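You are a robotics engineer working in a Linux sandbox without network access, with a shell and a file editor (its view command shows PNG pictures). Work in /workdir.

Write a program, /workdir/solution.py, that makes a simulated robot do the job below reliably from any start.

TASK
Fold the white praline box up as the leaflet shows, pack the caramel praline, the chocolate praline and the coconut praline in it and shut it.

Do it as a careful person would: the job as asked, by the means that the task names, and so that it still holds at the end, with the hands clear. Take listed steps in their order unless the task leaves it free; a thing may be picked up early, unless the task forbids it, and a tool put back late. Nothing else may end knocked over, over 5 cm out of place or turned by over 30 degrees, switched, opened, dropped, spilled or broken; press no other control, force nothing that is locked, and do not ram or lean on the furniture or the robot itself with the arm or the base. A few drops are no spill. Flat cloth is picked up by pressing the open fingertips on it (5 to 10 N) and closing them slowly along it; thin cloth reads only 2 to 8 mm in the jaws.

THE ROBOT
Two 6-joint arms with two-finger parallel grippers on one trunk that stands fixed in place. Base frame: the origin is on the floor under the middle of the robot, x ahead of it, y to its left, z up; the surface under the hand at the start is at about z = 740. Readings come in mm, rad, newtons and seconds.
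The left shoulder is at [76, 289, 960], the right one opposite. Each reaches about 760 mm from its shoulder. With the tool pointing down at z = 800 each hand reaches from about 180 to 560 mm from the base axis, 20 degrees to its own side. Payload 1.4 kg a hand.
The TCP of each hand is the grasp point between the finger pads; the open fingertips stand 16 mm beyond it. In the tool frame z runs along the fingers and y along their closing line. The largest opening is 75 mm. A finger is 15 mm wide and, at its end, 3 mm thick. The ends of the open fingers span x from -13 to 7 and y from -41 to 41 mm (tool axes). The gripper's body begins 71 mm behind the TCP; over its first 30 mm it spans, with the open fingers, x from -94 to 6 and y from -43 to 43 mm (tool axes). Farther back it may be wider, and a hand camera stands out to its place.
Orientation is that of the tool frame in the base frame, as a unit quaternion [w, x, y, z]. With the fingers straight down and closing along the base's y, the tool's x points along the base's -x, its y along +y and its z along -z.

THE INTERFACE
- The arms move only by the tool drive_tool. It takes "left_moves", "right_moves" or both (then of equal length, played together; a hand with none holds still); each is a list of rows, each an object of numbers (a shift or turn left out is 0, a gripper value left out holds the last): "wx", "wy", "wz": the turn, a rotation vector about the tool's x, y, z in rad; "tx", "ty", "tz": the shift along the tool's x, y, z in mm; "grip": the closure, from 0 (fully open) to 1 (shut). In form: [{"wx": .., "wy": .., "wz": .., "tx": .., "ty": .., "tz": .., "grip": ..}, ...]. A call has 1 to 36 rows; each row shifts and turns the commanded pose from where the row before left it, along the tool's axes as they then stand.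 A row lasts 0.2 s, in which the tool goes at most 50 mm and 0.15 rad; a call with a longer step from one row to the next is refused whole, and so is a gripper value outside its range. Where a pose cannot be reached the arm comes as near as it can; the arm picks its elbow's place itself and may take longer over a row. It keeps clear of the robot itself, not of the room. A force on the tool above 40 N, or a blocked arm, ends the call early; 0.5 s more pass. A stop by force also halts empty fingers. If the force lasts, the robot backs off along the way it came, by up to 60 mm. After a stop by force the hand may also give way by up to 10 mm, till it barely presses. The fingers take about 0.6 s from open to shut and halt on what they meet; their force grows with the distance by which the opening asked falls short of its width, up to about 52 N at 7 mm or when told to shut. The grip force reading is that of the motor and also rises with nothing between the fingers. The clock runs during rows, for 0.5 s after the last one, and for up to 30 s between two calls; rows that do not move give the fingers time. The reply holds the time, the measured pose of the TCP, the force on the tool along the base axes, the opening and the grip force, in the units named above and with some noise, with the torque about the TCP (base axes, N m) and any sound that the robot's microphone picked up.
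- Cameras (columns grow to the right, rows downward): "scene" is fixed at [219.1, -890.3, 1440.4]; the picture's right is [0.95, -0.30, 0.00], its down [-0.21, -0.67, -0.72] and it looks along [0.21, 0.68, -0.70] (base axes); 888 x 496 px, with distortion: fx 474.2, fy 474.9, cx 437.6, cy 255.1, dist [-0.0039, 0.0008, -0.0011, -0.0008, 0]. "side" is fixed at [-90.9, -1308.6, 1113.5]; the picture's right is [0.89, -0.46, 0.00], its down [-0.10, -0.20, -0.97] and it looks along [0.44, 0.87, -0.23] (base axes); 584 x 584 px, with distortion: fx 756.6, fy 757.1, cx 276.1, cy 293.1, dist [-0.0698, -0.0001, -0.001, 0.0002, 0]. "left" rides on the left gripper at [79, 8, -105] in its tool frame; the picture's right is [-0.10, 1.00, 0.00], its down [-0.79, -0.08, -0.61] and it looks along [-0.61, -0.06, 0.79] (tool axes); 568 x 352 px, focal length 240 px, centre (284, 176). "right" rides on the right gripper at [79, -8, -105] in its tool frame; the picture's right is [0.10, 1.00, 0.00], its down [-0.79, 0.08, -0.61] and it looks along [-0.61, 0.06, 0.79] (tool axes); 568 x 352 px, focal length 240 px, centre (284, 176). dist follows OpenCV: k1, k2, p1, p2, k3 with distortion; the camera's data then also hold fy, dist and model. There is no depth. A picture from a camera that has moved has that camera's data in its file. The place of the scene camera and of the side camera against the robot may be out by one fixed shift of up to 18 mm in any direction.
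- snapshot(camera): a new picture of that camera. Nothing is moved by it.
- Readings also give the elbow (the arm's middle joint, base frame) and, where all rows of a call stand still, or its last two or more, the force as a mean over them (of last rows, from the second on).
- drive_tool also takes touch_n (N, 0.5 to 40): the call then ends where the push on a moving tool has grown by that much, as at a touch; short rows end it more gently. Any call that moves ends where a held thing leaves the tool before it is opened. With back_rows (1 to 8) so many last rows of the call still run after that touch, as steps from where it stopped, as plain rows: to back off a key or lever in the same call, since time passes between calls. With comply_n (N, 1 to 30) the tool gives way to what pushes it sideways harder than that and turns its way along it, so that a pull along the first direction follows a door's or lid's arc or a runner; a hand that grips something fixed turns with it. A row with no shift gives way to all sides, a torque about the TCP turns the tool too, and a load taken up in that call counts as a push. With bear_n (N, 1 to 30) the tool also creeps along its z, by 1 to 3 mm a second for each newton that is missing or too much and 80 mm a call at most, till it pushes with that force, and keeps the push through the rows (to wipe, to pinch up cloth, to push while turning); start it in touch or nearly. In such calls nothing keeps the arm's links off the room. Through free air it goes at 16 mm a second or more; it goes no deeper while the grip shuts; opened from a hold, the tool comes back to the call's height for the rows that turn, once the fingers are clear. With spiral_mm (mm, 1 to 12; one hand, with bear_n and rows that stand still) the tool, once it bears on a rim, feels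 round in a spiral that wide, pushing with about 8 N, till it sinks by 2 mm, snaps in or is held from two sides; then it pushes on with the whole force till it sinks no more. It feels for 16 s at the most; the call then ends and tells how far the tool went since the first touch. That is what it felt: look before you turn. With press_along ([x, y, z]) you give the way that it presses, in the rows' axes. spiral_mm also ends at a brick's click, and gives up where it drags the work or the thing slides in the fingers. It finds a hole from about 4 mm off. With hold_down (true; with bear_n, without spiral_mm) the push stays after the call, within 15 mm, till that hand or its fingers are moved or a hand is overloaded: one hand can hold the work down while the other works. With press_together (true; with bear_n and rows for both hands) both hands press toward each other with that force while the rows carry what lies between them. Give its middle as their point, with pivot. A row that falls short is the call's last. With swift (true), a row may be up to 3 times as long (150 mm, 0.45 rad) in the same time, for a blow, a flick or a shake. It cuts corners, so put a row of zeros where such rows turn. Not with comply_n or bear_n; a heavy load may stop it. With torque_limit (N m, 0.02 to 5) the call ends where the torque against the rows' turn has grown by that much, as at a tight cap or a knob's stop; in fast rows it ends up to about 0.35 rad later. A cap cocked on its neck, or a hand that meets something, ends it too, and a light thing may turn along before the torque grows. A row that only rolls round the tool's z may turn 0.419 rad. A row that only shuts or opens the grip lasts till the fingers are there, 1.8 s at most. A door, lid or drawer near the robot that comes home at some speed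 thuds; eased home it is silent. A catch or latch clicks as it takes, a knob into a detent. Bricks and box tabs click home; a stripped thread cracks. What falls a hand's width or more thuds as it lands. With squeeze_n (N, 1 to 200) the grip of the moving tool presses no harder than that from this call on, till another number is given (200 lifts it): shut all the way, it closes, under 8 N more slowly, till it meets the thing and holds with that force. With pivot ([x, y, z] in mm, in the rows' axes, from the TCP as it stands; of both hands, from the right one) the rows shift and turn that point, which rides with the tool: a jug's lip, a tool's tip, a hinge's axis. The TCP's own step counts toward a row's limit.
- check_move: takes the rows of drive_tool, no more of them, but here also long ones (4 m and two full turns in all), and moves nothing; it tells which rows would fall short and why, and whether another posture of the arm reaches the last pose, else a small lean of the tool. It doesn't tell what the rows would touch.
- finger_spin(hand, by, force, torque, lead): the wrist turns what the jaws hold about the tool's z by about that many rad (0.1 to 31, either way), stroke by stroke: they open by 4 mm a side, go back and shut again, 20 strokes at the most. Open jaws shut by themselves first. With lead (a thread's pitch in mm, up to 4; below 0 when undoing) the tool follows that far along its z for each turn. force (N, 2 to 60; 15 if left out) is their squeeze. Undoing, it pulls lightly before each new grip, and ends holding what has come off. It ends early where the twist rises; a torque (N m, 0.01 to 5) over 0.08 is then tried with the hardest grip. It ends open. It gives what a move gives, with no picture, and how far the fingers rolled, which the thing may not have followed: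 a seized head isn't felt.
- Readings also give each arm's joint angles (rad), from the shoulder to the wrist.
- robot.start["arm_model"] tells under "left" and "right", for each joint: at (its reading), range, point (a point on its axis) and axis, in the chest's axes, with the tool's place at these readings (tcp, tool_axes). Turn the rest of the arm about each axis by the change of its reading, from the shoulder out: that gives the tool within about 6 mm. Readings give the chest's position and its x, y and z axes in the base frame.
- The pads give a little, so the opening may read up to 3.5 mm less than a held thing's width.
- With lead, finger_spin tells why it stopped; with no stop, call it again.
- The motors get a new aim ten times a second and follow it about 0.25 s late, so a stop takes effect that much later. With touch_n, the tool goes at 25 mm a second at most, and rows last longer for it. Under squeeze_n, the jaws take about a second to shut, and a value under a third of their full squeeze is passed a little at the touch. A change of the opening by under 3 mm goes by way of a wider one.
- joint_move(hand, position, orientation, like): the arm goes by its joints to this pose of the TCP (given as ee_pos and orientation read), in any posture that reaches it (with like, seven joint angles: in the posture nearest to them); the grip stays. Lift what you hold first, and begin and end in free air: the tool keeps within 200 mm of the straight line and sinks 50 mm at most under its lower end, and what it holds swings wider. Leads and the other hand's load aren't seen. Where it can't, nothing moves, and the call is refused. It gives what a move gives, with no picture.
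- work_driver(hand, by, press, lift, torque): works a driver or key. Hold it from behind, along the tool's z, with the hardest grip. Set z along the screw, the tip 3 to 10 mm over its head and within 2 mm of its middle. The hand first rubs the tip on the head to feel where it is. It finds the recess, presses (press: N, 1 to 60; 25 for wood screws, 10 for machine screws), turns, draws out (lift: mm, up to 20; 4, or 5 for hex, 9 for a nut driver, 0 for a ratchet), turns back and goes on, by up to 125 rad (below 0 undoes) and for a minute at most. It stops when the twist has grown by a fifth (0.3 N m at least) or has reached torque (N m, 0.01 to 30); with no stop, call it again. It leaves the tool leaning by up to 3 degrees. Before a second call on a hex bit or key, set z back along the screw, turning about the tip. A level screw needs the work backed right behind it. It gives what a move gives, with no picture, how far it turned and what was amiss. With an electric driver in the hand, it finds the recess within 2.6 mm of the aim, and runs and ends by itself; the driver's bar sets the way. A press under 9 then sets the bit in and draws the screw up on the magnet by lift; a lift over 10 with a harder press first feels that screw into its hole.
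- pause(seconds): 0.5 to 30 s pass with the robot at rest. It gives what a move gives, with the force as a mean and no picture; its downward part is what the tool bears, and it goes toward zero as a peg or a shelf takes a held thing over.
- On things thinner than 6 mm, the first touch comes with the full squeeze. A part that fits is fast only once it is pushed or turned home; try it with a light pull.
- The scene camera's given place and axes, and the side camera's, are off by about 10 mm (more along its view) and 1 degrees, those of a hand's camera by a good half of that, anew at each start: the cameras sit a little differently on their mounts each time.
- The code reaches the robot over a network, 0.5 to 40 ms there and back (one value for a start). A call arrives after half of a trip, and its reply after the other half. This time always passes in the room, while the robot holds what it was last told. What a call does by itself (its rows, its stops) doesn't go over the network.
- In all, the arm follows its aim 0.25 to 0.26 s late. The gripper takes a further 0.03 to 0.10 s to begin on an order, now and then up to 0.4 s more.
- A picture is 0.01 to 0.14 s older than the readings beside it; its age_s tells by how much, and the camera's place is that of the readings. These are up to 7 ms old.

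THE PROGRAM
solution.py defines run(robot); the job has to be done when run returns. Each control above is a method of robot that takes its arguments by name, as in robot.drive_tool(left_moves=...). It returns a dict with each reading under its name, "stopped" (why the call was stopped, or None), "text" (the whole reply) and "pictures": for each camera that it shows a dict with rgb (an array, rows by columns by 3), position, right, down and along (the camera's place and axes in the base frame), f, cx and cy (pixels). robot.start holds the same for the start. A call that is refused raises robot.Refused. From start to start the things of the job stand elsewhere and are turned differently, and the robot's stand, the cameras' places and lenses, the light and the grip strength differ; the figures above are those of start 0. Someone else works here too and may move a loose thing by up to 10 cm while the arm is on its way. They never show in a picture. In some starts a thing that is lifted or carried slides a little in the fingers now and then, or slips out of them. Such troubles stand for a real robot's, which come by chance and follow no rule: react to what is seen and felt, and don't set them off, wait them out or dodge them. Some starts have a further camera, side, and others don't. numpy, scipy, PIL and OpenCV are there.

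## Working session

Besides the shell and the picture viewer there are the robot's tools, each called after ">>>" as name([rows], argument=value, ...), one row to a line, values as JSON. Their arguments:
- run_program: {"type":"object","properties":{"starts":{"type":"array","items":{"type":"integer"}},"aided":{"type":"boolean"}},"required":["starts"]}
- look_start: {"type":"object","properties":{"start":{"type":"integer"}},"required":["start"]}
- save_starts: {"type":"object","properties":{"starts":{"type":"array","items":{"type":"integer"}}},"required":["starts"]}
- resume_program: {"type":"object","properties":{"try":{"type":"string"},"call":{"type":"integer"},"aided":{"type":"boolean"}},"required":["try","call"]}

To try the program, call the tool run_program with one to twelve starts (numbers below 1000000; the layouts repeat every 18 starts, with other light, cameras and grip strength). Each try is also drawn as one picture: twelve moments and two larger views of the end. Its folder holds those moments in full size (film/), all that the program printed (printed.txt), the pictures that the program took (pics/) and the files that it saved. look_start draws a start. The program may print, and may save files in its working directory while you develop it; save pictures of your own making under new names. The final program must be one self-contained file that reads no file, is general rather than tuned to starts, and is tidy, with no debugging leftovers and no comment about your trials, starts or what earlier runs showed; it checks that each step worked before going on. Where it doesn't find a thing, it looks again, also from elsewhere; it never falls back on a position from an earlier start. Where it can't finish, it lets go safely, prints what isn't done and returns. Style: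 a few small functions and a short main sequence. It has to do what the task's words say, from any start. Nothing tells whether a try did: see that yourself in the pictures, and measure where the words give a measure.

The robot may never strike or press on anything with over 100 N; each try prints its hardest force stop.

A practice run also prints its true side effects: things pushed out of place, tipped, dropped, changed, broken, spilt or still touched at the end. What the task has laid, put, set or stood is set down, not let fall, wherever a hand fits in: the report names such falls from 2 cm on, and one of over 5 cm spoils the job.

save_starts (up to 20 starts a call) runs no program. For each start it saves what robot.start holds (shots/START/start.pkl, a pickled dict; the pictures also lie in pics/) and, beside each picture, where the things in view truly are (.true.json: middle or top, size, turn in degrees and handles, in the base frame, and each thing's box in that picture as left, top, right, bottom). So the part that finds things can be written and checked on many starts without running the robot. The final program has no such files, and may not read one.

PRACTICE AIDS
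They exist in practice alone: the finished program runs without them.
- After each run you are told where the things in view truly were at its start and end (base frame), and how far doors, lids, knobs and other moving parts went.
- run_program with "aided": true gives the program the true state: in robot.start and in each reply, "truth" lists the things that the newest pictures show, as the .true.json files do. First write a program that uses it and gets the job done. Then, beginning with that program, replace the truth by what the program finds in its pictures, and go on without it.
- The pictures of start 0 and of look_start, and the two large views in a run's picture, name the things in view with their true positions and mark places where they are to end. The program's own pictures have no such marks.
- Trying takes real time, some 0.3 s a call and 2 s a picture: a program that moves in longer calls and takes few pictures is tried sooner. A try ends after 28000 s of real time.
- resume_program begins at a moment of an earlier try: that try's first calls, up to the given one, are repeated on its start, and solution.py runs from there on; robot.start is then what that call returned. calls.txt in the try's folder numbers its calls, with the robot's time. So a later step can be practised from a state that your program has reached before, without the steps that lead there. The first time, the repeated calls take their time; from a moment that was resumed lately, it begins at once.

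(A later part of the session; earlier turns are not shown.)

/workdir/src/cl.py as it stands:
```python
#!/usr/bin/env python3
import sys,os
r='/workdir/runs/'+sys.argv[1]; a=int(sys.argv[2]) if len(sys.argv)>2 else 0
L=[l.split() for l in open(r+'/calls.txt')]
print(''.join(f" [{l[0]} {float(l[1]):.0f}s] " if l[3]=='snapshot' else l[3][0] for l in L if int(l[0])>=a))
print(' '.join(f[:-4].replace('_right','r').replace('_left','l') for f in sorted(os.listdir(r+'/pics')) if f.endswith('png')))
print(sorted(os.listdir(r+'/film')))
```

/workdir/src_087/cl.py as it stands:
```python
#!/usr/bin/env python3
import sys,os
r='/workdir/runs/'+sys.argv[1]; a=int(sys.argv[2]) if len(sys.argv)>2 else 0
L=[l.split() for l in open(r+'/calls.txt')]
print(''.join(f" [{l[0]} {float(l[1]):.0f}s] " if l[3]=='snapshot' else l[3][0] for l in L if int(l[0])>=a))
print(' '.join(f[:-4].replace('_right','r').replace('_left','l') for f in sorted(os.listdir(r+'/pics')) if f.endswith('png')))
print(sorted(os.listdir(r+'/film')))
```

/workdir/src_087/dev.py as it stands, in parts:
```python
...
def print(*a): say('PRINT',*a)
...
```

```bash
cd /workdir/src; cat p3_see.py
```

```text
# ---------------------------------------------------------------- seeing

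PLACE = ["x", "y", "heading"]
WORK_X, WORK_Y = 400, -200      # where the right hand reaches all round the box
BOTH_HANDS_Y = -130             # where the left hand reaches into it too
PLAN = np.stack(np.meshgrid(np.arange(0, 900, 4.0), np.arange(-900, 600, 4.0), [TABLE], indexing="ij"), -1)[:, :, 0]
FINGER_ENDS = np.array([[5.6, -38.8, -2], [5.6, 38.8, -2]])
RING = np.array([[cos(angle), sin(angle), 0] for angle in range(0, 360, 15)])
FLAWS = np.array([5, 5, 7, 0.6, 0.6, 0.6,  1.5, 2, 2, 4, 2, 3,  25, 8, 8, 0.4, 1, 0.3])     # likely sizes

Edges = namedtuple("Edges", "index pixels normals")


def sample(image, pixels):
    pixels = np.clip(pixels, -9, 9999).astype(np.float32)
    return cv2.remap(image, pixels[..., 0], pixels[..., 1], cv2.INTER_LINEAR)


def stuff(colours):
    """Which colours are of card, of wood and of the dark robot."""
    red, brown = colours[..., 0], colours[..., 2] < 0.7 * colours[..., 0]
    dark = (red < 0.2) | (~brown & (red < 0.36))
    return ~brown & ~dark, brown & ~dark, dark


class View:
    """A hand camera's picture, balanced so that card is white."""

    def __init__(self, picture, joints, camera):
        rgb, self.joints, self.camera = picture["rgb"], joints, camera
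        self.image = np.float32(rgb / np.median(rgb[rgb[..., 2] >= np.percentile(rgb[..., 2], 88)], 0))
        self.wood = cv2.erode(np.float32(stuff(self.image)[1]), np.ones((9, 9)))
        self.focal, self.centre = picture["f"], np.array([picture["cx"], picture["cy"]]) - 0.5

    def pixels(self, points):
        local = carry(inv(self.camera), points)
        return self.centre + self.focal * local[..., :2] / np.maximum(local[..., 2:], 1)

    def colours(self, points):
        return sample(self.image, self.pixels(points))

    def expected(self, box, among):
        """The box's edges that should show: its outline, its slots, and cut edges that face the camera."""
        eye, index = self.camera[:3, 3], np.flatnonzero(among & ~(FRONT_EARS & (box["wall top"] > 80)))
        points, ways, outs = (column[index] for column in box.rim(eye))
        across = unit(np.cross(ways, points - eye))
        across *= np.sign(dot(across, outs))[:, None]
        pixels = self.pixels(points)
        normals = unit(self.pixels(points + ways) - pixels)[:, ::-1] * [1, -1]
        normals *= np.sign(dot(normals, self.pixels(points + across) - pixels))[:, None]
        behind, facing = BEHIND_CUT[index], dot(outs, unit(eye - points))
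        outline = np.isinf(box.depth(eye, points + np.where(behind, -4, 4)[:, None] * across))
        shown = np.where(behind, ~outline & (facing < -0.6), outline | SLOT[index] | CUT[index] & (facing > 0.4))
        shown &= (box.depth(eye, points) > norm(points - eye, axis=1) - 4) & (behind | (dot(across, outs) > 0.06))
        shown &= (abs(pixels - self.centre) < self.centre - 6).all(1)
        return Edges(index[shown], pixels[shown], normals[shown])

    def match(self, box, among, reach):
        """The edges found within reach pixels of the expected ones, how far off, and how many were sought."""
        index, pixels, normals = self.expected(box, among)
        steps = np.arange(-reach - 5, reach + 5.1, 0.5)
        colours = sample(self.image, np.vstack([pixels[:, None] + steps[:, None] * normals[:, None],
                                                np.zeros((1, len(steps), 2))]))[:-1]
        (card, _, dark), blue = stuff(colours), colours[..., 2]
        drop, hidden = -np.gradient(blue, axis=1), np.roll(dark, -10, 1) & np.roll(dark, -7, 1)
        real = np.roll(card, 4, 1) & (~hidden | (reach < 6)) & (np.roll(blue, -3, 1) < 0.82 * np.roll(blue, 3, 1))
        real &= (drop >= np.roll(drop, 1, 1)) & (drop >= np.roll(drop, -1, 1)) & (abs(steps) <= reach)
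        near = (real * drop / (1 + 2 * (steps / reach) ** 2)).argmax(1)[:, None] + np.arange(-2, 3)
        weights = np.maximum(np.take_along_axis(drop, near, 1), 1e-4) ** 2
        off, found = dot(weights, steps[near]) / weights.sum(1), real.any(1)
        sought = found | ~(hidden | np.roll(dark, 4, 1))[:, len(steps) // 2]
        return Edges(index[found], (pixels + off[:, None] * normals)[found], normals[found]), off[found], sought.sum()

    def support(self, box, among, reach=2.5):
        """How many rim points the picture bears out, less a charge for those it does not and those on bare table."""
        _, off, sought = self.match(box, among, reach)
        astray = sample(self.wood, self.pixels(box.rim(self.camera[:3, 3])[0][None]))[0, among].sum()
        return np.sum(1 / (1 + (off / (0.6 * reach)) ** 2)) - 0.35 * sought - astray

    def misfit(self, points, edges):
        return dot(self.pixels(points[edges.index]) - edges.pixels, edges.normals)

    def fit(self, box, keys, among, reaches):
        """The box with these of its values fitted to the picture's edges. Angles only change a little."""
        def errors(change):
            points = Box(box, **dict(zip(keys, before + change))).rim(self.camera[:3, 3])[0]
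            return np.r_[self.misfit(points, edges), np.repeat(change / 100, 100)]

        first = np.array([box[key] for key in keys])
        leeway = np.array([200 if key in PLACE else 4 if key == "lift" else 8 for key in keys])
        limits = np.clip([first - leeway, first + leeway], *np.transpose([LIMITS.get(key, (-9999, 9999)) for key in keys]))
        for reach in reaches:
            edges, before = self.match(box, among, reach)[0], np.clip([box[key] for key in keys], *limits)
            change = least_squares(errors, 0 * before, bounds=limits - before + [[-0.5], [0.5]],
                                   loss="cauchy", f_scale=reach / 4, ftol=1e-3, x_scale=reach).x
            box = Box(box, **dict(zip(keys, np.clip(before + change, *limits))))
        return box

    def guesses(self, box, distance, swing):
        """The box itself, then the places within a distance and a swing of it where its silhouette fits best."""
        yield box
        card, wood, _ = np.float32(stuff(self.colours(PLAN)))
        shape = np.float32(np.isfinite(box.depth(self.camera[:3, 3], PLAN.reshape(-1, 3)))).reshape(card.shape)
        middle, angles, scores = (np.array([box["y"], box["x"]]) - PLAN[0, 0, 1::-1]) / 4, np.arange(-swing, swing + 1, 3.0), []
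        for angle in angles:
            move = cv2.getRotationMatrix2D(tuple(middle), angle, 1)
            move[:, 2] += 110 - middle
            inside = cv2.warpAffine(shape, move, (221, 221))
            around = cv2.dilate(inside, np.ones((13, 13))) - inside
            scores.append(sum(cv2.filter2D(image, -1, weights, borderType=cv2.BORDER_CONSTANT)
                              for image, weights in ((card, 0.3 * inside - 0.5 * around), (wood, around - inside))))
        scores = np.where(norm(PLAN[..., :2] - [box["x"], box["y"]], axis=2) < distance, scores, -np.inf)
        for _ in range(12):
            turned, *spot = np.unravel_index(scores.argmax(), scores.shape)
            x, y, _ = PLAN[tuple(spot)]
            yield Box(box, x=x, y=y, heading=box["heading"] + angles[turned])
            scores[max(turned - 4, 0):turned + 5, norm(PLAN[..., :2] - [x, y], axis=2) < 50] = -np.inf

    def share(self, box, among):
        """The share of the expected edges that the picture shows."""
        _, off, sought = self.match(box, among, 2)
        return len(off) / max(sought, 60)

    def track(self, box, names):
        """The box as it lies now, with the named creases measured anew."""
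        steady, places = ~hanging_from(names), []
        for guess in self.guesses(box, 150, 30):
            places.append(self.fit(guess, PLACE, steady, (18, 12, 8, 4, 3)))
            if self.share(places[-1], steady) > 0.7:
                break
        place = max(places, key=lambda place: self.support(place, steady))
        places = [place] if lies_at(place, box, 3) or self.share(place, steady) > 0.85 else [place, box]
        fit = max((fit for place in places for fit in self.foldings(place, names)), key=lambda fit: self.support(fit, WHOLE_RIM))
        if self.share(fit, WHOLE_RIM) <= 0.6 or len(self.match(fit, ~steady, 2)[1]) < 4 * len(names):
            raise Failed("too few of the box's edges show")
        return Box(box, **{key: fit[key] for key in (*PLACE, *names)})

    def foldings(self, box, names):
        """The box with those angles of the named creases that are likeliest in the picture, each fitted as a whole."""
        moving, step = hanging_from(names), 3 * len(names)
        loose = PLACE + ["lift"] + [name for name in CREASES if name in names or abs(box[name]) > 5]
        ranges = [range(*LIMITS[name], step) for name in names]
        scanned = sorted((Box(box, lift=0, **dict(zip(names, angles))) for angles in product(*ranges)),
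                         key=lambda box: -self.support(box, moving, step + 2))
        for _ in range(2 + len(names) if names else 1):
            yield self.fit(self.fit(scanned[0], names, moving, (step + 3,)) if names else scanned[0], loose, WHOLE_RIM, (6, 3, 2))
            scanned = [box for box in scanned if any(abs(box[name] - scanned[0][name]) > 15 for name in names)]

    def blank_edges(self, blank):
        """Finds the flat blank from a camera whose place is in doubt: where it seems to lie and its edges, or None."""
        def errors(change):
            self.camera = before @ pose(change[:3], turn(*change[3:] / 5))
            return np.r_[self.misfit(points, edges), change * reach / 100]

        given = self.camera
        for guess in list(self.guesses(blank, 320, 60))[1:6]:
            points = guess.rim(given[:3, 3])[0]
            for reach in (30, 20, 14, 10, 6, 3, 2):
                before, edges = self.camera, self.match(guess, WHOLE_RIM, reach)[0]
                errors(least_squares(errors, np.zeros(6), loss="cauchy", f_scale=reach / 5).x)
            share, self.camera = self.share(guess, WHOLE_RIM), given
            if share > 0.75 and len(edges.index) > 150:
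                return guess, edges

    def roundness(self, centres):
        """How much of a praline's rim shows round each of these points."""
        sight, best = (centres - self.camera[:3, 3])[:, None], 0
        rim = centres[:, None] + 5 * np.tanh(-4 * dot(RING, sight) / sight[..., 2])[..., None] * UP
        logs = cv2.GaussianBlur(np.log(self.image + 0.1), None, 1)
        for radius in (24.5, 27.5):
            pixels = self.pixels(rim + radius * RING)
            u, v = np.moveaxis(unit(self.pixels(rim + radius * RING + np.roll(RING, 6, 0)) - pixels)[..., None], -2, 0)
            right, down = (sample(cv2.Sobel(logs, -1, *way) / 8, pixels) for way in ((1, 0), (0, 1)))
            across, along = norm(right * v - down * u, axis=-1), norm(right * u + down * v, axis=-1)
            best = np.maximum(best, (across - 1.5 * along) / (across + 0.02))
        return best.mean(1)

    def almonds(self, centres):
        """How much darker three almonds are than the praline's top between them."""
        shade = np.log(self.colours(centres[:, None] + 14 * RING + 9 * UP)[..., 1] + 0.1).reshape(-1, 3, 8)
        middle = np.log(self.colours(centres[:, None] + 3 * RING[::8] + 9 * UP)[..., 1] + 0.1).min(1, keepdims=True)
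        return np.clip((np.minimum(np.roll(shade.min(1), 4, 1), middle) - shade.max(1)).max(1), 0, 0.35)

    def pralines(self):
        """The middles of the pralines in view, by name."""
        centres, found = PLAN[40:, 120:].reshape(-1, 3)[::2] + 17 * UP, {}
        scores = self.roundness(centres) + self.almonds(centres)
        for _ in range(8):
            near = centres[scores.argmax()] + np.mgrid[-5:6, -5:6, :1].reshape(3, -1).T
            fine = self.roundness(near) + self.almonds(near)
            centre = near[fine > fine.max() - 0.08].mean(0)
            scores[norm(centres - centre, axis=1) < 45] = 0
            red, _, blue = np.median(self.colours(centre + 9 * UP + RING * [[[4]], [[20]]]), (0, 1))
            name = "chocolate" if self.almonds(near).max() < 0.18 else "coconut" if blue > 0.68 * red else "caramel"
            on_wood = stuff(self.colours(centre - 8 * UP + 39 * RING[None]))[1].mean() > 0.75
            if fine.max() > 0.76:
                found.setdefault(name, centre - 9 * UP * on_wood)
        return found


def finger_ends(views):
    """The pixels of the open fingertips, which stay dark in every view."""
    brightest = cv2.resize(np.max([view.image[100:205, :, 0] for view in views], 0), None, fx=4, fy=4)
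    dark, ends = brightest < np.percentile(brightest[:, 640:1640], [3, 60]).mean(), []
    columns, middle = np.flatnonzero(dark[-40:].all(0)), dark.shape[1] // 2
    for inner in (columns[columns < middle].max(initial=99), columns[columns > middle].min(initial=2000)):
        labels = cv2.connectedComponents(np.uint8(dark[:, inner - 64:inner + 64]))[1]
        ends.append((np.argwhere(labels == labels[-1, 64])[:200].mean(0)[::-1] + [inner - 64, 400]) / 4 - 0.375)
    return np.array(ends)


class SeeingArm(Arm):
    """An arm and its camera. Views of the flat blank show how both differ from their given model."""

    def __init__(self, robot, name):
        super().__init__(robot, name)
        picture = robot.start["pictures"][name]
        axes = rotation(rotvec(np.transpose([picture[axis] for axis in ("right", "down", "along")])))
        self.given_mount = self.mount = inv(self.command) @ pose(picture["position"], axes)
        self.flaws = np.zeros(18)

    def view(self):
        self.wait(0.5)
        joints = self.joints() - self.slack
        return View(self.robot.snapshot(camera=self.name)["pictures"][self.name], joints, self.true_pose(joints) @ self.mount)

    def stand(self, x, y, height, facing=0, tilt=(0, 0)):
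        """The hand's pose for a picture. The elbow stays bent, since a stretched arm comes to rest late."""
        ahead = np.degrees(np.arctan2(y - self.points[0, 1], x - self.points[0, 0]))
        facing = np.clip(facing, ahead - 110, ahead + 110)
        return self.leaning(pose([x, y, TABLE + height], turn(*tilt) @ turn(z=facing + 180) @ DOWN), elbow=42)

    def view_from(self, *stand):
        self.travel(self.stand(*stand), 75)
        return self.view()

    def view_over(self, camera, facing):
        x, y, height = np.minimum(camera - (TABLE + 121) * UP, [510, np.inf, 295])
        return self.view_from(x + 79 * cos(facing), y + 79 * sin(facing), height, facing)

    def park(self):
        self.travel(self.stand(330, 330 if self.name == "left" else -450, 200))

    def assume(self, flaws):
        """Takes on these errors of the camera's mount, of the joints' readings and of the arm's base."""
        self.flaws, shoulder = flaws, pose(self.points[0])
        mount, offsets, base = (flaws * FLAWS).reshape(3, 6)
        self.mount, self.offsets = self.given_mount @ pose(mount[:3], turn(*mount[3:])), np.radians(offsets)
        self.base = shoulder @ pose(base[:3], turn(*base[3:])) @ inv(shoulder)

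    def adjust(self, blank, keys, views, sightings):
        """Fits the arm's flaws and these values of the blank to the seen edges and fingertips."""
        def errors(values):
            self.assume(values[:18])
            blank.update(zip(keys, before + values[18:] * 200))
            for view in views:
                view.camera = self.true_pose(view.joints) @ self.mount
            tips = views[0].pixels(carry(views[0].camera @ inv(self.mount), FINGER_ENDS))
            return np.concatenate([view.misfit(blank.rim(view.camera[:3, 3])[0], edges) for view, edges in sightings]
                                  + [np.repeat(tips - ends, 100), np.repeat(values / 3, 100)])

        ends, before = finger_ends(views), np.array([blank[key] for key in keys])
        errors(least_squares(errors, np.r_[self.flaws, 0 * before], loss="soft_l1", max_nfev=12, ftol=1e-3).x)

    def calibrate(self, blank, known, views):
        """Gives the blank's place if all views agree on it and the flaws are likely ones, or else None."""
        found = [(view, *sighting) for view in views[:4] if (sighting := view.blank_edges(blank))]
        if not found:
            return None
        blank, keys = (Box(blank), [name for name in CREASES if blank[name] > 5]) if known else (found[0][1], PLACE)
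        self.adjust(blank, keys, views, [(view, edges) for view, _, edges in found])
        for reach in (16, 8, 4):
            self.adjust(blank, keys, views, [(view, view.match(blank, WHOLE_RIM, reach)[0]) for view in views])
        matches = [view.match(blank, WHOLE_RIM, 3) for view in views]
        if norm(self.flaws) < 8 and all(len(off) > 0.7 * sought - 15 for _, off, sought in matches):
            return blank
        self.assume(np.zeros(18))


# x, y, height, the way the camera faces and the hand's tilt; the left hand's x and y count from the box
RIGHT_STANDS = [(330, -230, 270, 0), (370, -20, 230, 90), (380, -340, 280, 90), (380, -200, 250, -90),
                (470, -350, 110, -90, (0, -30)), (310, -150, 120, -90), (380, -450, 130, 0, (-15, -20)),
                (380, -60, 130, 0, (20, 0)), (470, -260, 120, 90), (320, -300, 120, 90, (0, 25))]
LEFT_STANDS = [(-20, 190, 230, -90), (-60, 170, 220, 0), (-20, 260, 200, -45), (0, 180, 110, -90, (-25, 0)),
               (-70, 170, 110, 0, (0, -15)), (-40, 180, 130, 35, (0, -15)), (-50, 400, 220, 0, (-10, 0))]
PRALINE_STANDS = [(390, 190, 260, 0), (290, 190, 240, 0), (490, 190, 220, 0, (0, -18)), (450, 60, 230, 70), (420, 330, 230, -70)]
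ASIDE = [(0, 0, 0), (-15, 15, 20), (15, -15, 40), (0, 0, 70), (-20, -20, -30), (20, 20, 60)]


def viewpoint(box, names, aside):
    """Where the camera sees the box and the named creases well, and which way it faces there."""
    name = names[-1] if names else "front wall"
    low = box[name] < 55
    out = sin(PANELS[name].heading) * (150 if low else -80 if "wing" in name else -20)
    *place, facing = next(point for kind, point in {
        "side": (30, out, 330, 0), "wing": (-165, out, 330, -180), "front ear": (40, 0, 330, 0), "back ear": (-40, 0, 330, -180),
        "inner wall": (185, 115, 330, -90) if low else (40, 0, 330, 0), "front wall": (40, 115, 330, -90),
        "tuck flap": (-400, 115, 330, -90), "lid": (-110, 170, 400, -90)}.items() if kind in name)
    return carry(box.frame(), np.add(place, aside)), box["heading"] + facing


def lies_at(box, goal, within):
    return np.hypot(box["x"] - goal["x"], box["y"] - goal["y"]) < within and abs(box["heading"] - goal["heading"]) < within / 3.5


class Cell:
    """The two arms and what they have seen of the table, the box and the pralines."""

    def __init__(self, robot):
        self.left, self.right = SeeingArm(robot, "left"), SeeingArm(robot, "right")
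        self.left.other, self.right.other = self.right, self.left
        self.box, self.edge, self.room, self.work_x, self.pralines = None, None, None, WORK_X, {}

    def calibrate(self, arm, stands):
        """Looks at the flat blank from all the stands; again, a little aside, if the views disagree."""
        for aside in (0, 20, -20):
            views = [arm.view_from(x, y + aside, *rest) for x, y, *rest in stands]
            unseen = Box(dict.fromkeys(CREASES, 0.0), x=WORK_X, y=WORK_Y, heading=90)
            if blank := arm.calibrate(self.box or unseen, bool(self.box), views):
                self.box = blank
                return views
        raise Failed(f"the {arm.name} camera does not find the flat blank")

    def survey(self):
        """Finds the blank, the table's near edge, and for each spot the room to the next other thing."""
        self.left.park()
        colours = np.array([view.colours(PLAN) for view in self.calibrate(self.right, RIGHT_STANDS)[:4]])
        colours = np.ma.median(np.ma.array(colours, mask=np.stack([stuff(colours)[2]] * 3, -1)), 0)
        blank = np.isfinite(self.box.depth(1e5 * UP, PLAN.reshape(-1, 3))).reshape(PLAN.shape[:2])
        colours[cv2.dilate(np.uint8(blank), np.ones((7, 7))) > 0] = np.ma.masked
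        x, y = PLAN[:, 0, 0], PLAN[0, :, 1]
        grey = (colours[..., 2] > 0.66 * colours[..., 0])[:, abs(y - WORK_Y) < 550].mean(1).filled(0) > 0.5
        self.edge = x[grey & (x < self.box["x"])].max(initial=150)
        taken = np.float32((colours[..., 2].filled(0) > 0.55) & (x[:, None] > self.edge + 12))
        taken = (cv2.medianBlur(taken, 3) > 0) & (cv2.blur(taken, (25, 25)) > 0.1)
        self.room = 4 * cv2.distanceTransform(np.uint8(~taken), cv2.DIST_L2, 5)

    def clear_of_edge(self, distance, farthest=420):
        return max(min(self.edge + distance, farthest), self.work_x)

    def free_place(self, x, y, nearer=10, heading=90):
        """The box as close to (x, y) as the other things leave room; it may come so much nearer."""
        def cost(box):
            room = sample(self.room, (box.rim(1e5 * UP)[0][None, :, 1::-1] - PLAN[0, 0, 1::-1]) / 4).min()
            return np.hypot(box["x"] - x, box["y"] - y) + 8 * max(28 - room, 0)

        return min((Box(self.box, x=x + dx, y=other, heading=heading)
                    for dx in range(-nearer, 6, 5) for other in range(WORK_Y - 60, y + 41, 5)), key=cost)

    def look(self, arm, *names):
        """Measures the box's place and the named creases anew. A surprise counts once a second view bears it out."""
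        if arm.aim[2, 3] < TABLE + 70:
            arm.let_go(0, 85)
        beliefs = [self.box]
        for aside in ASIDE:
            with suppress(Failed):
                box = arm.view_over(*viewpoint(beliefs[-1], names, aside)).track(beliefs[-1], names)
                if any(lies_at(box, other, 30) and all(abs(box[name] - other[name]) < 14 for name in names) for other in beliefs):
                    self.box.update(box)
                    return self.box
                beliefs.append(box)
        raise Failed(f"the {' and '.join(names) or 'box'} cannot be made out")

    def find(self, name):
        """The middle of a praline: looks where it was last seen, then over the left of the table and into the box."""
        last = [(self.pralines[name][0] - 20, self.pralines[name][1], 170)] if name in self.pralines else []
        for x, y, *rest in last + PRALINE_STANDS + [(self.box["x"] - 25, self.box["y"] + 40, 230)]:
            with suppress(Failed):
                seen = self.left.view_from(min(x, 520), y, *rest).pralines()
                self.pralines.update(seen)
                if name in seen:
                    return seen[name]
        raise Failed(f"the {name} praline is not to be seen")
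```

```bash
cd /workdir/src; export OMP_NUM_THREADS=1; ./cl.py 088_start410 600 | fold -w 200; python - <<'E'
import cv2,numpy as np,os
d='/workdir/runs/088_start410/pics/'
ns=[f for f in sorted(os.listdir(d)) if f.endswith('right.png')]
print(ns[-28:])
sel=[n for n in ns if int(n[:3])>735][:12]
ims=[]
for n in sel:
    im=cv2.imread(d+n); cv2.putText(im,n,(5,20),0,0.6,(0,255,0),2); ims.append(im)
cv2.imwrite('/tmp/m.png',np.vstack([np.hstack(ims[i:i+3]) for i in range(0,12,3)]))
E
```

```text
dddpdjdp [608 1045s] jdddddpdjdp [620 1074s] jdddddpddjdp [633 1097s] jddddpddjp [644 1123s] jjdp [649 1129s] jp [652 1132s] jp [655 1135s] ddddddddjdp [667 1154s] jp [670 1157s] jp [673 1159s] jp [67
6 1162s] ddddddddjdp [688 1181s] jp [691 1183s] jp [694 1186s] jp [697 1188s] ddddddddjdp [709 1206s] jjp [713 1210s] jddddjp [721 1223s] jdddddpddddjjdp [737 1252s] jp [740 1257s] jddddjp [748 1270s]
 jp [751 1272s] jdddddpddddjjdp [767 1302s] jp [770 1306s] jddddjp [778 1318s] jdddddpddddjjdp [794 1349s] jp [797 1354s] jddddjp [805 1366s] jdddddpddddjjdp [821 1395s] jp [824 1399s] jddddjp [832 14
11s] jdddddpddddjjdp [848 1441s] jp [851 1445s] jddddjp [859 1457s] jp [862 1460s] jp [865 1462s] jdddddpddddddjddj
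000l 000r 000_scene 000_side 004r 008r 011r 015r 018r 021r 025r 028r 032r 035r 039r 055r 071r 074r 086r 101r 106l 109l 112l 115l 119l 122l 125l 130r 145r 159r 162r 177r 180r 195r 198r 222r 225r 248r 2
51r 264r 267r 290r 293r 316r 319r 332r 345r 359r 362r 375r 382l 395l 428l 472r 484r 492l 523r 543r 555r 558r 571r 583r 597r 608r 620r 623r 635r 649r 652r 664r 677r 690r 702r 707l 710l 713l 725l 728l 7
31l 734l 747l 750l 753l 756l 768l 772r 780r 797r 800r 808r 811r 828r 831r 839r 855r 858r 866r 883r 886r 894r 910r 914r 922r 925r 928r
['00_0s.png', '01_57s.png', '02_96s.png', '03_157s.png', '04_246s.png', '05_342s.png', '06_530s.png', '07_688s.png', '08_851s.png', '09_1049s.png', '10_1236s.png', '11_1493s.png']
['623_right.png', '635_right.png', '649_right.png', '652_right.png', '664_right.png', '677_right.png', '690_right.png', '702_right.png', '772_right.png', '780_right.png', '797_right.png', '800_right.png', '808_right.png', '811_right.png', '828_right.png', '831_right.png', '839_right.png', '855_right.png', '858_right.png', '866_right.png', '883_right.png', '886_right.png', '894_right.png', '910_right.png', '914_right.png', '922_right.png', '925_right.png', '928_right.png']
```

View /tmp/m.png

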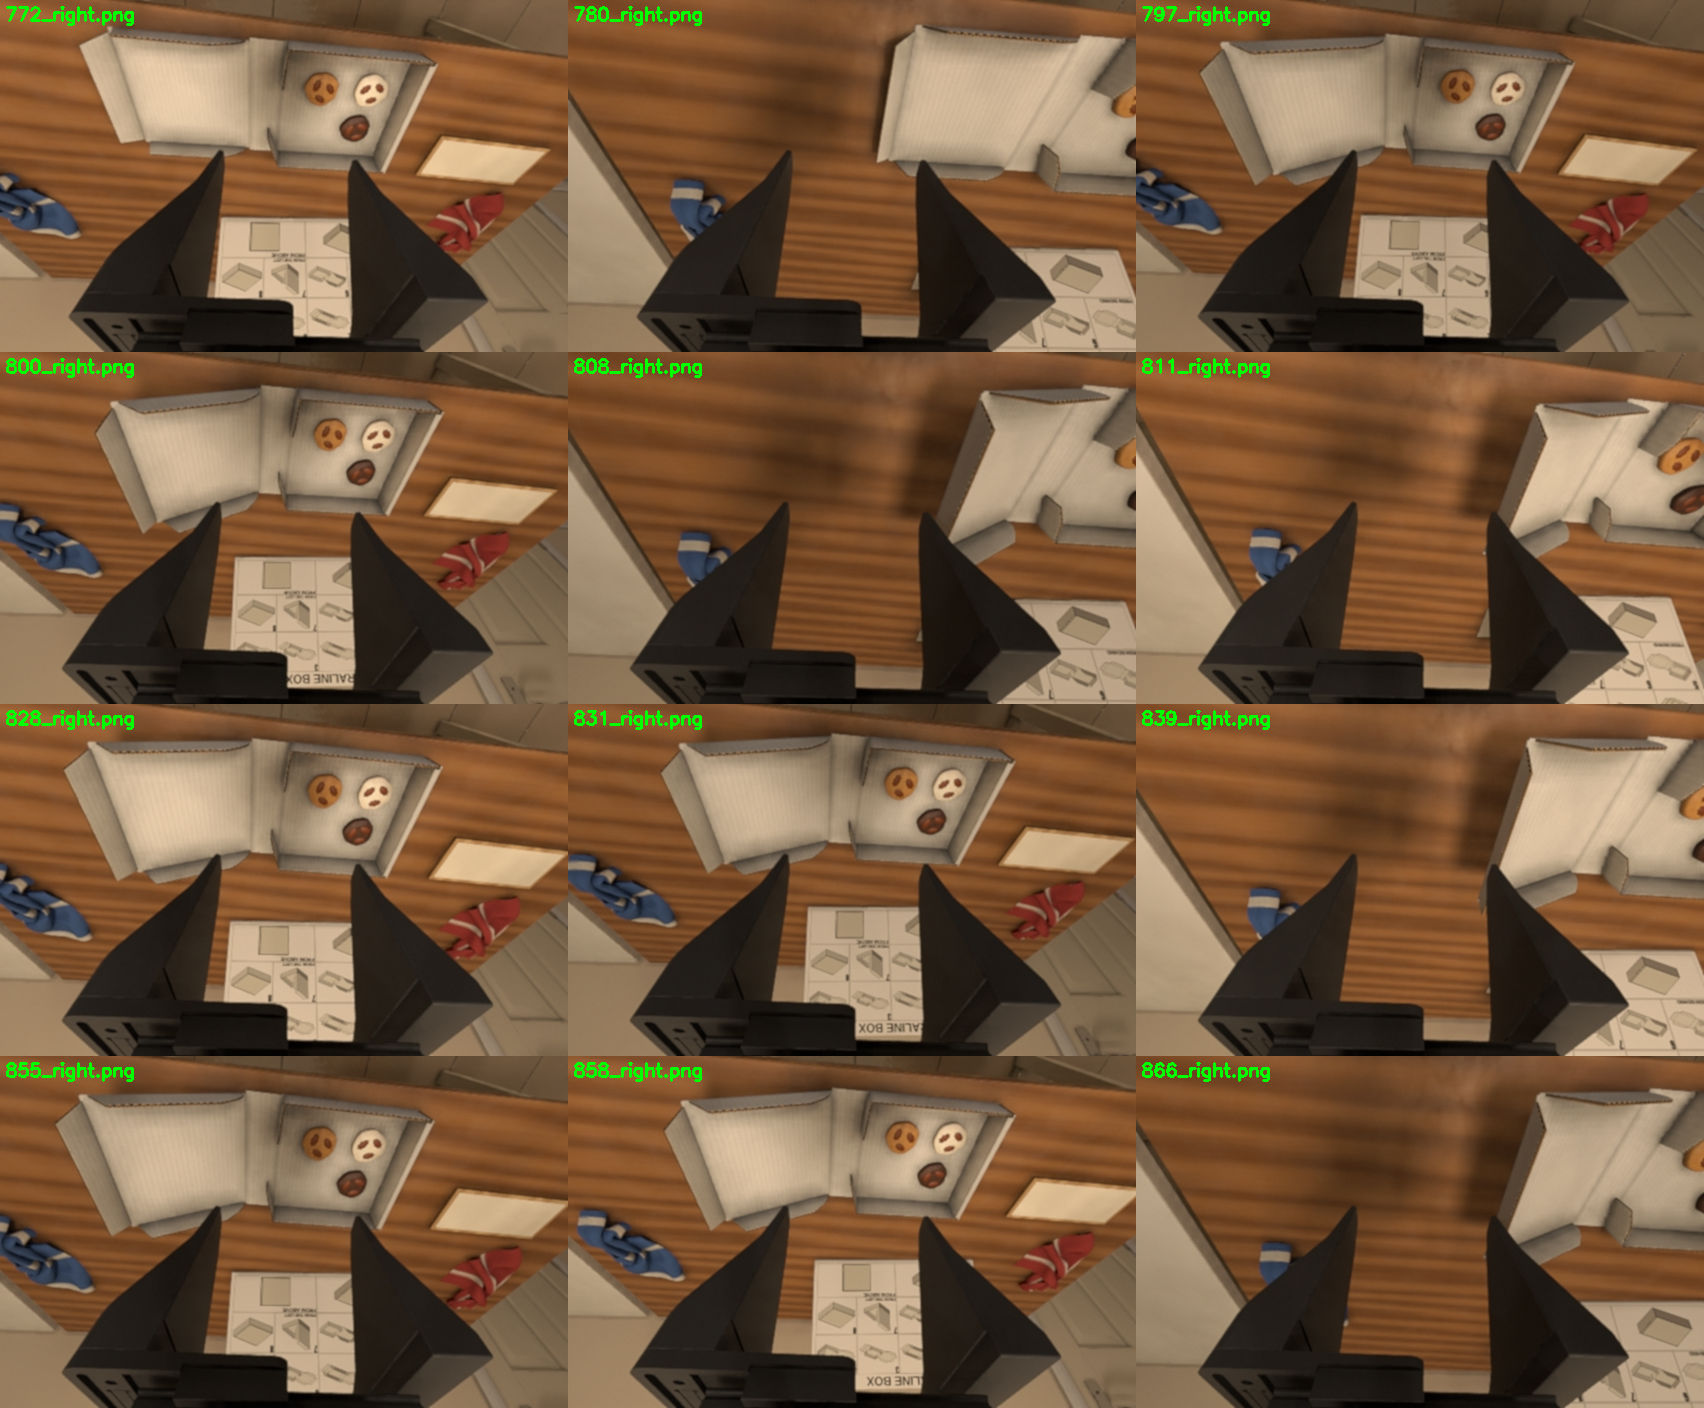

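```bash
cd /workdir/runs; for r in $(ls -d 0[6-8]*_start* ); do if grep -q "lid lifted" $r/printed.txt; then echo "== $r"; grep -n -A12 "lid lifted" $r/printed.txt | grep -i "look\|back wall" | head -3 | cut -c1-200; fi; done | tail -90
```

```text
(no output)
```

```bash
cd /workdir/runs; r=087_start108; n=$(grep -n "lid lifted" $r/printed.txt | head -1 | cut -d: -f1); sed -n "$((n-24)),$((n+40))p" $r/printed.txt | cut -c1-230; sed -n 722,737p 088_start410/calls.txt | cut -c1-200
```

```text
722 1225.4 s joint_move
723 1226.2 s drive_tool
724 1227.5 s drive_tool
725 1229.1 s drive_tool
726 1230.6 s drive_tool
727 1235.5 s drive_tool
728 1240.1 s pause
729 1243.0 s drive_tool
730 1244.9 s drive_tool
731 1245.8 s drive_tool
732 1247.1 s drive_tool
733 1248.6 s joint_move
734 1249.7 s joint_move
735 1250.7 s drive_tool
736 1251.7 s pause
737 1251.7 s snapshotsed: invalid option -- '2'
Usage: sed [OPTION]... {script-only-if-no-other-script} [input-file]...

  -n, --quiet, --silent
                 suppress automatic printing of pattern space
      --debug
                 annotate program execution
  -e script, --expression=script
                 add the script to the commands to be executed
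  -f script-file, --file=script-file
                 add the contents of script-file to the commands to be executed
  --follow-symlinks
                 follow symlinks when processing in place
  -i[SUFFIX], --in-place[=SUFFIX]
                 edit files in place (makes backup if SUFFIX supplied)
  -l N, --line-length=N
                 specify the desired line-wrap length for the 'l' command
  --posix
                 disable all GNU extensions.
  -E, -r, --regexp-extended
                 use extended regular expressions in the script
                 (for portability use POSIX -E).
  -s, --separate
                 consider files as separate rather than as a single,
                 continuous long stream.
      --sandbox
                 operate in sandbox mode (disable e/r/w commands).
  -u, --unbuffered
                 load minimal amounts of data from the input files and flush
                 the output buffers more often
  -z, --null-data
                 separate lines by NUL characters
      --help     display this help and exit
      --version  output version information and exit

If no -e, --expression, -f, or --file option is given, then the first
non-option argument is taken as the sed script to interpret.  All
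remaining arguments are names of input files; if no input files are
specified, then the standard input is read.

GNU sed home page: <https://www.gnu.org/software/sed/>.
General help using GNU software: <https://www.gnu.org/gethelp/>.
```

```bash
cd /workdir/runs; python - <<'E'
import cv2
im=cv2.imread('088_start410/film/10_1236s.png'); print(im.shape)
h,w=im.shape[:2]
c=im[int(h*.15):int(h*.7),int(w*.3):int(w*.65)]
cv2.imwrite('/tmp/m.png',cv2.resize(c,None,fx=900/c.shape[1],fy=900/c.shape[1],interpolation=cv2.INTER_CUBIC))
E
```

```text
(400, 640, 3)
```

View /tmp/m.png

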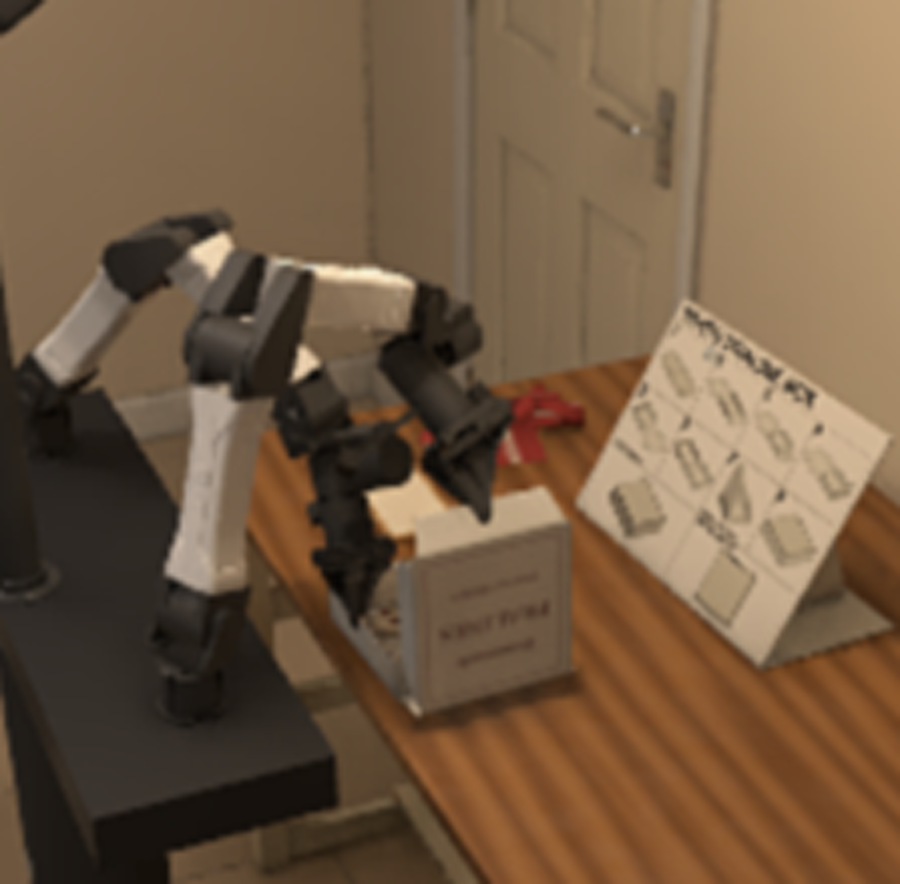

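```bash
cd /workdir/runs; ls 087_start108; cat ../src/seg.sh; f=087_start108/log.txt; [ -f $f ] && { n=$(grep -n "lid lifted" $f | head -1 | cut -d: -f1); sed -n "$((n-24)),$((n+30))p" $f | cut -c1-250; }
```

```text
calls.txt
ck.pkl
film
film.png
log.pkl
out.txt
pics
printed.txt
solution.py
#!/bin/bash
# seg.sh run from to
awk -v a=$2 -v b=$3 '$1+0>=a && $1+0<=b' /workdir/runs/*$1/out.txt | sed -E '/transfer/!s/ (coc|cho|car)[-0-9,]+t[0-9]+//g; s/^([0-9]+) [a-z_]+\//\1 /' | grep -v -E 'travel [lr] g[0-9]* \| *$|^[0-9]+ (pause|snaps) [0-9.]* \| *$'
```

```bash
cd /workdir/runs; f=087_start108/out.txt; n=$(grep -n "lift_lid" $f | head -1 | cut -d: -f1); sed -n "$((n-3)),$((n+32))p" $f | sed -E 's/ (coc|cho|car)[-0-9,]+t[0-9]+//g' | cut -c1-230; for r in 0[7-8]*_start*; do [ -f $r/out.txt ] && grep -q lift_lid $r/out.txt && { echo "== $r"; grep -A14 "lift_lid.*pause\|pause.*lift_lid" $r/out.txt | grep -oE "BW[-0-9.]+|LID[-0-9.]+" | tr '\n' ' '; echo; }; done
```

```text
727 LOOK TF50(52) at 1,4,0 sh0.94 1s
728 approach/travel r g73 | 
729 take_flap/approach r e 2,2,-2 F 0,0,3 g32 | 
730 lift_lid/take_flap r e 2,3,-2 F -1,1,3 g32 | 
731 lift_lid/take_flap r e -1,2,-7 F -4,-1,0 g2 | TF77
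732 take_flap/shut r e 0,3,-8 F -4,-2,1 g2/21 | TF78
733 shut_lid/lift_lid r e -4,2,0 F -6,4,-4 g2/21 | 390,-125 NB88 BW65 LID12 TF60
734 pause 4 | BW66 LID11
735 shut_lid/lift_lid r e -2,1,-2 F 3,6,-2 g2/21 | BW30 LID1 TF63
736 shut_lid/lift_lid r e 0,0,1 F 0,-2,-2 g59 | 390,-126 BW24 LID-1 TF52
== ck 736 lid lifted t=1291 cpu 74
737 shut_lid/let_go l e 0,5,-4 F 2,2,1 g30 | 
738 let_go/withdraw l e 0,1,-1 F -4,-2,-2 g30 | 
739 park/travel l g30 | FB87
740 view_from/travel r g59 | 
741 view_from/travel r e -1,-1,2 F -1,0,-3 g75 | 
743 LOOK BW23(24) LID0(-1) at 2,2,0 sh0.97 3s
744 approach/travel l g30 | 
745 back_up/approach l e 2,0,-3 F -1,1,3 g0 | 
746 shut_lid/back_up l e 0,-2,-1 F 2,0,1 g0 | 
747 swing_lid/travel r g75 | 
748 swing_lid/travel r e -3,-2,1 F 2,2,-1 g0 | 
749 shut_lid/swing_lid r e -1,0,0 F -1,-2,2 g0 | 
750 shut_lid/swing_lid r e -3,-1,-3 F -2,-5,1 g0 | 390,-124 h92 LID10
751 shut_lid/swing_lid r e 2,-1,5 F 0,2,4 g0 | 391,-124 BW90 LID65
752 shut_lid/tuck_in l e 0,-2,1 F 8,12,-3 g42 | FS89 NB90 FB90
753 shut_lid/tuck_in l e 0,-2,1 F 3,3,0 g42 | LID72 TF53
754 shut_lid/tuck_in r e 0,3,-2 F -1,4,2 g0 | 391,-125
755 shut_lid/tuck_in r e 4,5,-4 F -2,-1,-1 g0 | 391,-124
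756 shut_lid/tuck_in l e -2,-2,7 F 3,0,4 g32 | 390,-125 NB89 FB89 BW86 LID76 TF100
757 shut_lid/tuck_in l e -2,-2,4 F 3,-2,5 g32 | 390,-126 BW87 LID84 FG94
== ck 757 tucked t=1332 cpu 78
758 shut_lid/tuck_in l e 2,-2,0 F 7,10,2 g32 | LID88 TF90
759 shut_lid/tuck_in l e -3,-1,1 F 4,5,0 g0 | 
760 shut_lid/tuck_in l e 2,3,-6 F 2,0,9 g0 | NB90 WT91 IW88 BW88 LID94 TF85
762 shut_lid/tuck_in l e -1,2,-4 F -3,-6,-2 g0 | 
== 077_start0

== 077_start6

== 078_start1

== 078_start2

== 078_start5

== 078_start7

== 079_start10

== 079_start11

== 079_start9

== 080_start3

== 080_start4

== 080_start8

== 081_start13

== 081_start14

== 081_start15

== 081_start16

== 082_start17

== 082_start20

== 082_start30

== 082_start5

== 087_start108

== 087_start209

== 087_start311

== 087_start318
```

```bash
cd /workdir/runs; for r in 0[6-8]*_start*; do [ -f $r/out.txt ] && grep -q lift_lid $r/out.txt && { echo -n "$r: "; grep -E "shut_lid/(lift_lid|swing_lid)" $r/out.txt | sed -E 's/ (coc|cho|car)[-0-9,]+t[0-9]+//g; s/^[0-9]+ shut_lid\/(.)[a-z_]+ r /\1 /; s/ F [-0-9,]+ g[0-9\/]+ \|//; s/ (TF|NB|FB|FS|NS|FG|NG|WT|IW)[-0-9]+//g; s/ [0-9]{3},-[0-9]+//' | awk 'NR>1{sub(/ e [-0-9,]+/,"")}1' | tr '\n' ';' | cut -c1-200; echo; }; done | grep .
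```

```text
077_start0: l e -2,-2,1 t1 LID15;l t0 LID2;l LID1;s ;s h90 LID10;s BW90 LID64;
077_start6: l e -1,0,1 h88 t1 LID13;l h88 t0 LID0;l LID-1;s ;s h89 LID8;s BW90 LID65;
078_start1: l e 1,-1,0 LID12;l LID0;l LID-1;s ;s h92 LID8;s BW90 LID66;
078_start2: l e -2,-2,1 h88 LID13;l h89 LID0;l LID-1;s ;s LID8;s BW90 LID65;
078_start5: l e -3,1,2 t9 LID75;l t0 LID41;l LID33;s ;s LID83;s;s ;s LID85;s;s ;s LID86;s h93;s ;s LID86;s;s ;s LID87;s;
078_start7: l e -3,-1,1 t1 LID12;l t0 LID1;l LID-1;s ;s LID8;s BW90 LID65;
079_start10: l e -4,3,0 BW66 LID12;l BW31 LID1;l BW24 LID-1;s ;s LID9;s BW90 LID63;
079_start11: l e -2,1,0 BW65 LID12;l BW30 LID1;l BW24 LID-1;s ;s h91 LID9;s BW90 LID65;
079_start9: l e -4,0,1 h92 BW66 LID12;l BW31 LID1;l BW24 LID-1;s ;s LID10;s BW90 LID66;
080_start3: l e -3,3,0 BW66 LID12;l h93 BW30 LID1;l BW24 LID-1;s ;s LID10;s BW90 LID67;
080_start4: l e -2,1,0 BW66 LID12;l t1 BW30 LID1;l BW24 LID-1;s ;s LID9;s BW90 LID65;
080_start8: l e -2,2,0 BW67 LID12;l BW30 LID1;l BW24 LID-1;s ;s h88 LID9;s BW90 LID66;
081_start13: l e -1,2,-1 BW67 LID12;l BW31 LID1;l BW24 LID-1;s ;s h91 LID9;s BW90 LID66;
081_start14: l e -1,0,0 BW67 LID12;l BW31 LID1;l BW24 LID-1;s ;s LID9;s BW90 LID65;
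081_start15: l e -2,2,1 BW65 LID12;l BW30 LID1;l BW23 LID-1;s ;s LID9;s BW90 LID65;
081_start16: l e 0,-2,-1 BW66 LID12;l BW31 LID1;l BW24 LID-1;s ;s h93 LID9 NW90;s BW90 LID65;
082_start17: l e -2,2,-1 BW66 LID12;l BW30 LID1;l BW24 LID-1;s ;s h92 LID9;s BW90 LID65;
082_start20: l e -1,2,0 BW66 LID12;l BW31 LID1;l BW24 LID-1 NW88;s ;s LID9;s BW90 LID66;
082_start30: l e -2,4,1 BW66 LID12;l BW30 LID1;l BW24 LID-1;s ;s LID9;s BW90 LID65;
082_start5: l e -1,2,-1 BW67 LID12;l BW31 LID1;l BW24 LID-1;s ;s h92 LID9;s BW90 LID64;
087_start108: l e -4,2,0 BW65 LID12;l BW30 LID1;l BW24 LID-1;s ;s h92 LID10;s BW90 LID65;
087_start209: l e 1,1,1 h91 BW66 LID12;l BW31 LID1;l BW24 LID-1;s ;s LID9;s BW90 LID66;
087_start311: l e -2,2,0 BW65 LID12;l BW30 LID1;l BW24 LID-1;s ;s LID9;s BW90 LID66;
087_start318: l e -1,1,0 BW66 LID12;l BW31 LID1;l BW24 LID-1;s ;s LID9;s BW90 LID64;
```

```bash
cd /workdir/runs; for r in 07[7-9]_start* 08*_start*; do [ -f $r/out.txt ] && grep -q lift_lid $r/out.txt && { n=$(grep -n "shut_lid/lift_lid" $r/out.txt | head -1 | cut -d: -f1); echo -n "$r: "; for e in FB NB; do head -$((n-1)) $r/out.txt | grep -v LOOK | grep -oE " $e[-0-9]+" | tr -d '\n' | sed "s/ $e/ /g" | awk -v e=$e '{printf "%s", e; for(i=(NF>7?NF-7:1);i<=NF;i++) printf " %s",$i; printf " | "}'; done;  grep LOOK $r/out.txt | grep -oE "[FN]B[0-9]{2,3}\([0-9]+\)" | tr '\n' ' '; echo; }; done; cd ../src; ./cl.py 088_start410 300 | head -1 | cut -c1-700
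```

```text
077_start0: FB -2 -6 -1 0 150 90 87 86 | NB -2 -1 0 150 90 88 87 86 | FB89(87) NB89(88) 
077_start6: FB -2 -6 -1 0 150 90 87 86 | NB -4 -1 1 150 90 88 87 86 | FB89(87) NB89(88) 
078_start1: FB -6 -1 0 150 90 88 87 86 | NB -2 -4 -1 0 150 90 88 87 | FB88(88) NB89(88) 
078_start2: FB -3 -6 -1 149 89 87 86 | NB 0 -1 0 150 90 88 87 86 | FB89(87) NB89(88) 
078_start5: FB 0 150 90 87 62 67 70 71 | NB -5 -1 0 150 90 88 87 86 | FB89(87) NB89(88) 
078_start7: FB -2 -6 -1 150 90 87 86 | NB -3 -1 0 150 90 88 87 86 | FB89(87) NB89(88) 
079_start10: FB -2 -5 -1 1 148 90 86 85 | NB -5 -1 0 150 90 88 87 86 | FB87(86) NB89(88) 
079_start11: FB -1 0 150 90 87 86 85 81 | NB 150 90 88 87 86 87 86 85 | FB89(87) NB89(88) 
079_start9: FB -2 -5 -1 0 148 90 86 85 | NB -7 -1 0 150 90 88 87 86 | FB88(86) NB89(88) 
080_start3: FB -1 -4 -1 145 90 85 84 | NB -1 0 -1 150 90 88 87 86 | FB85(85) NB88(87) 
080_start4: FB -2 -6 -1 0 149 90 87 86 | NB 1 0 150 90 88 87 86 | FB90(87) NB89(88) 
080_start8: FB -2 -5 -1 0 149 90 87 86 | NB -7 -1 0 150 90 88 87 86 | FB89(87) NB89(88) 
081_start13: FB -6 -1 0 150 90 88 87 86 | NB -2 -4 -1 150 90 88 87 86 | FB89(88) NB89(88) 
081_start14: FB 1 0 146 147 90 86 85 84 | NB -6 -1 1 150 90 88 87 86 | FB87(86) NB89(88) 
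081_start15: FB -2 -5 -1 0 150 90 87 86 | NB 2 1 150 151 90 88 87 86 | FB89(87) NB89(88) 
081_start16: FB -6 -1 -2 146 90 86 85 84 | NB 1 0 150 90 88 87 86 | FB87(86) NB89(88) 
082_start17: FB -5 -1 0 149 150 90 87 86 | NB -3 -1 0 150 90 88 87 86 | FB88(87) NB89(88) 
082_start20: FB -5 -1 0 150 90 88 87 86 | NB 0 1 0 150 90 88 87 86 | FB89(88) NB88(88) 
082_start30: FB -5 -1 1 0 148 90 87 86 | NB -7 -1 0 150 90 88 87 86 | FB88(87) NB89(88) 
082_start5: FB 1 -2 -6 -1 149 90 87 86 | NB -1 1 0 150 90 88 87 86 | FB88(87) NB89(88) 
087_start108: FB -2 -6 -1 0 150 90 87 86 | NB -1 1 0 150 90 88 87 86 | FB89(87) NB89(88) 
087_start209: FB -2 -6 -1 0 148 90 86 85 | NB 149 150 90 87 86 | FB88(86) NB89(87) 
087_start311: FB -2 -4 -1 0 150 90 88 87 | NB -4 -1 0 150 90 88 87 86 | FB89(88) NB89(88) 
087_start318: FB -2 -5 -1 0 149 90 87 86 | NB -6 -1 1 150 90 88 87 86 | FB89(87) NB89(88) 
jdp [303 488s] jdddddpddjdp [316 511s] jp [319 514s] jdddddddjdp [331 532s] jddjdp [338 540s] jdddddpdjdp [350 558s] jdddddddddddddddddddddddjjddjdp [382 610s] jddddddppppppdddddddddddddddddddddddjjdp [423 698s] jdddddddjdp [435 715s] jddjdp [442 724s] jdddddddddddddjjddddddjddjjdp [472 784s] jddjddddpdpdjddjdp [491 819s] jdddddddjdp [503 835s] jp [506 838s] jdddddpdjdp [518 866s] jdddddpdjdp [530 889s] jdddddpddjdp [543 913s] jddddpddjp [554 938s] jddddpddjp [565 963s] jp [568 966s] jdddddpdjdp [580 993s] jdddddpddjdp [593 1013s] jp [596 1018s] jdddddpdjdp [608 1045s] jdddddpdjdp [620 1074s] jdddddpddjdp [633 1097s] jddddpddjp [644 1123s] jjdp [649 1129s] jp [652 1132s] jp [655 1135s] ddddd
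```

```bash
cd /workdir/src; python - <<'E'
import cv2,numpy as np,os
d='/workdir/runs/088_start410/pics/'
sel=[195,198,222,225,248,251,264,267,290,293,316,319,484,523,620,702]
ims=[]
for n in sel:
    im=cv2.imread(d+f'{n}_right.png')[:260,70:500]; cv2.putText(im,str(n),(5,20),0,0.6,(0,255,0),2); ims.append(im)
cv2.imwrite('/tmp/m.png',np.vstack([np.hstack(ims[i:i+4]) for i in range(0,16,4)]))
E
./cl.py 088_start410 170 | head -1 | cut -c1-500
```

```text
jddjddddpdddjddjjdp [189 294s] jp [192 297s] jjddjddddpdddjddjjdp [213 333s] jp [216 336s] jdddddddjdp [228 352s] jp [231 354s] jjddjddddpdddjddjjdp [252 392s] jp [255 396s] jjddjddddpdddjddjjdp [276 432s] jp [279 435s] jdddddpdjdp [291 462s] jdddddpdjdp [303 488s] jdddddpddjdp [316 511s] jp [319 514s] jdddddddjdp [331 532s] jddjdp [338 540s] jdddddpdjdp [350 558s] jdddddddddddddddddddddddjjddjdp [382 610s] jddddddppppppdddddddddddddddddddddddjjdp [423 698s] jdddddddjdp [435 715s] jddjdp [442 72
```

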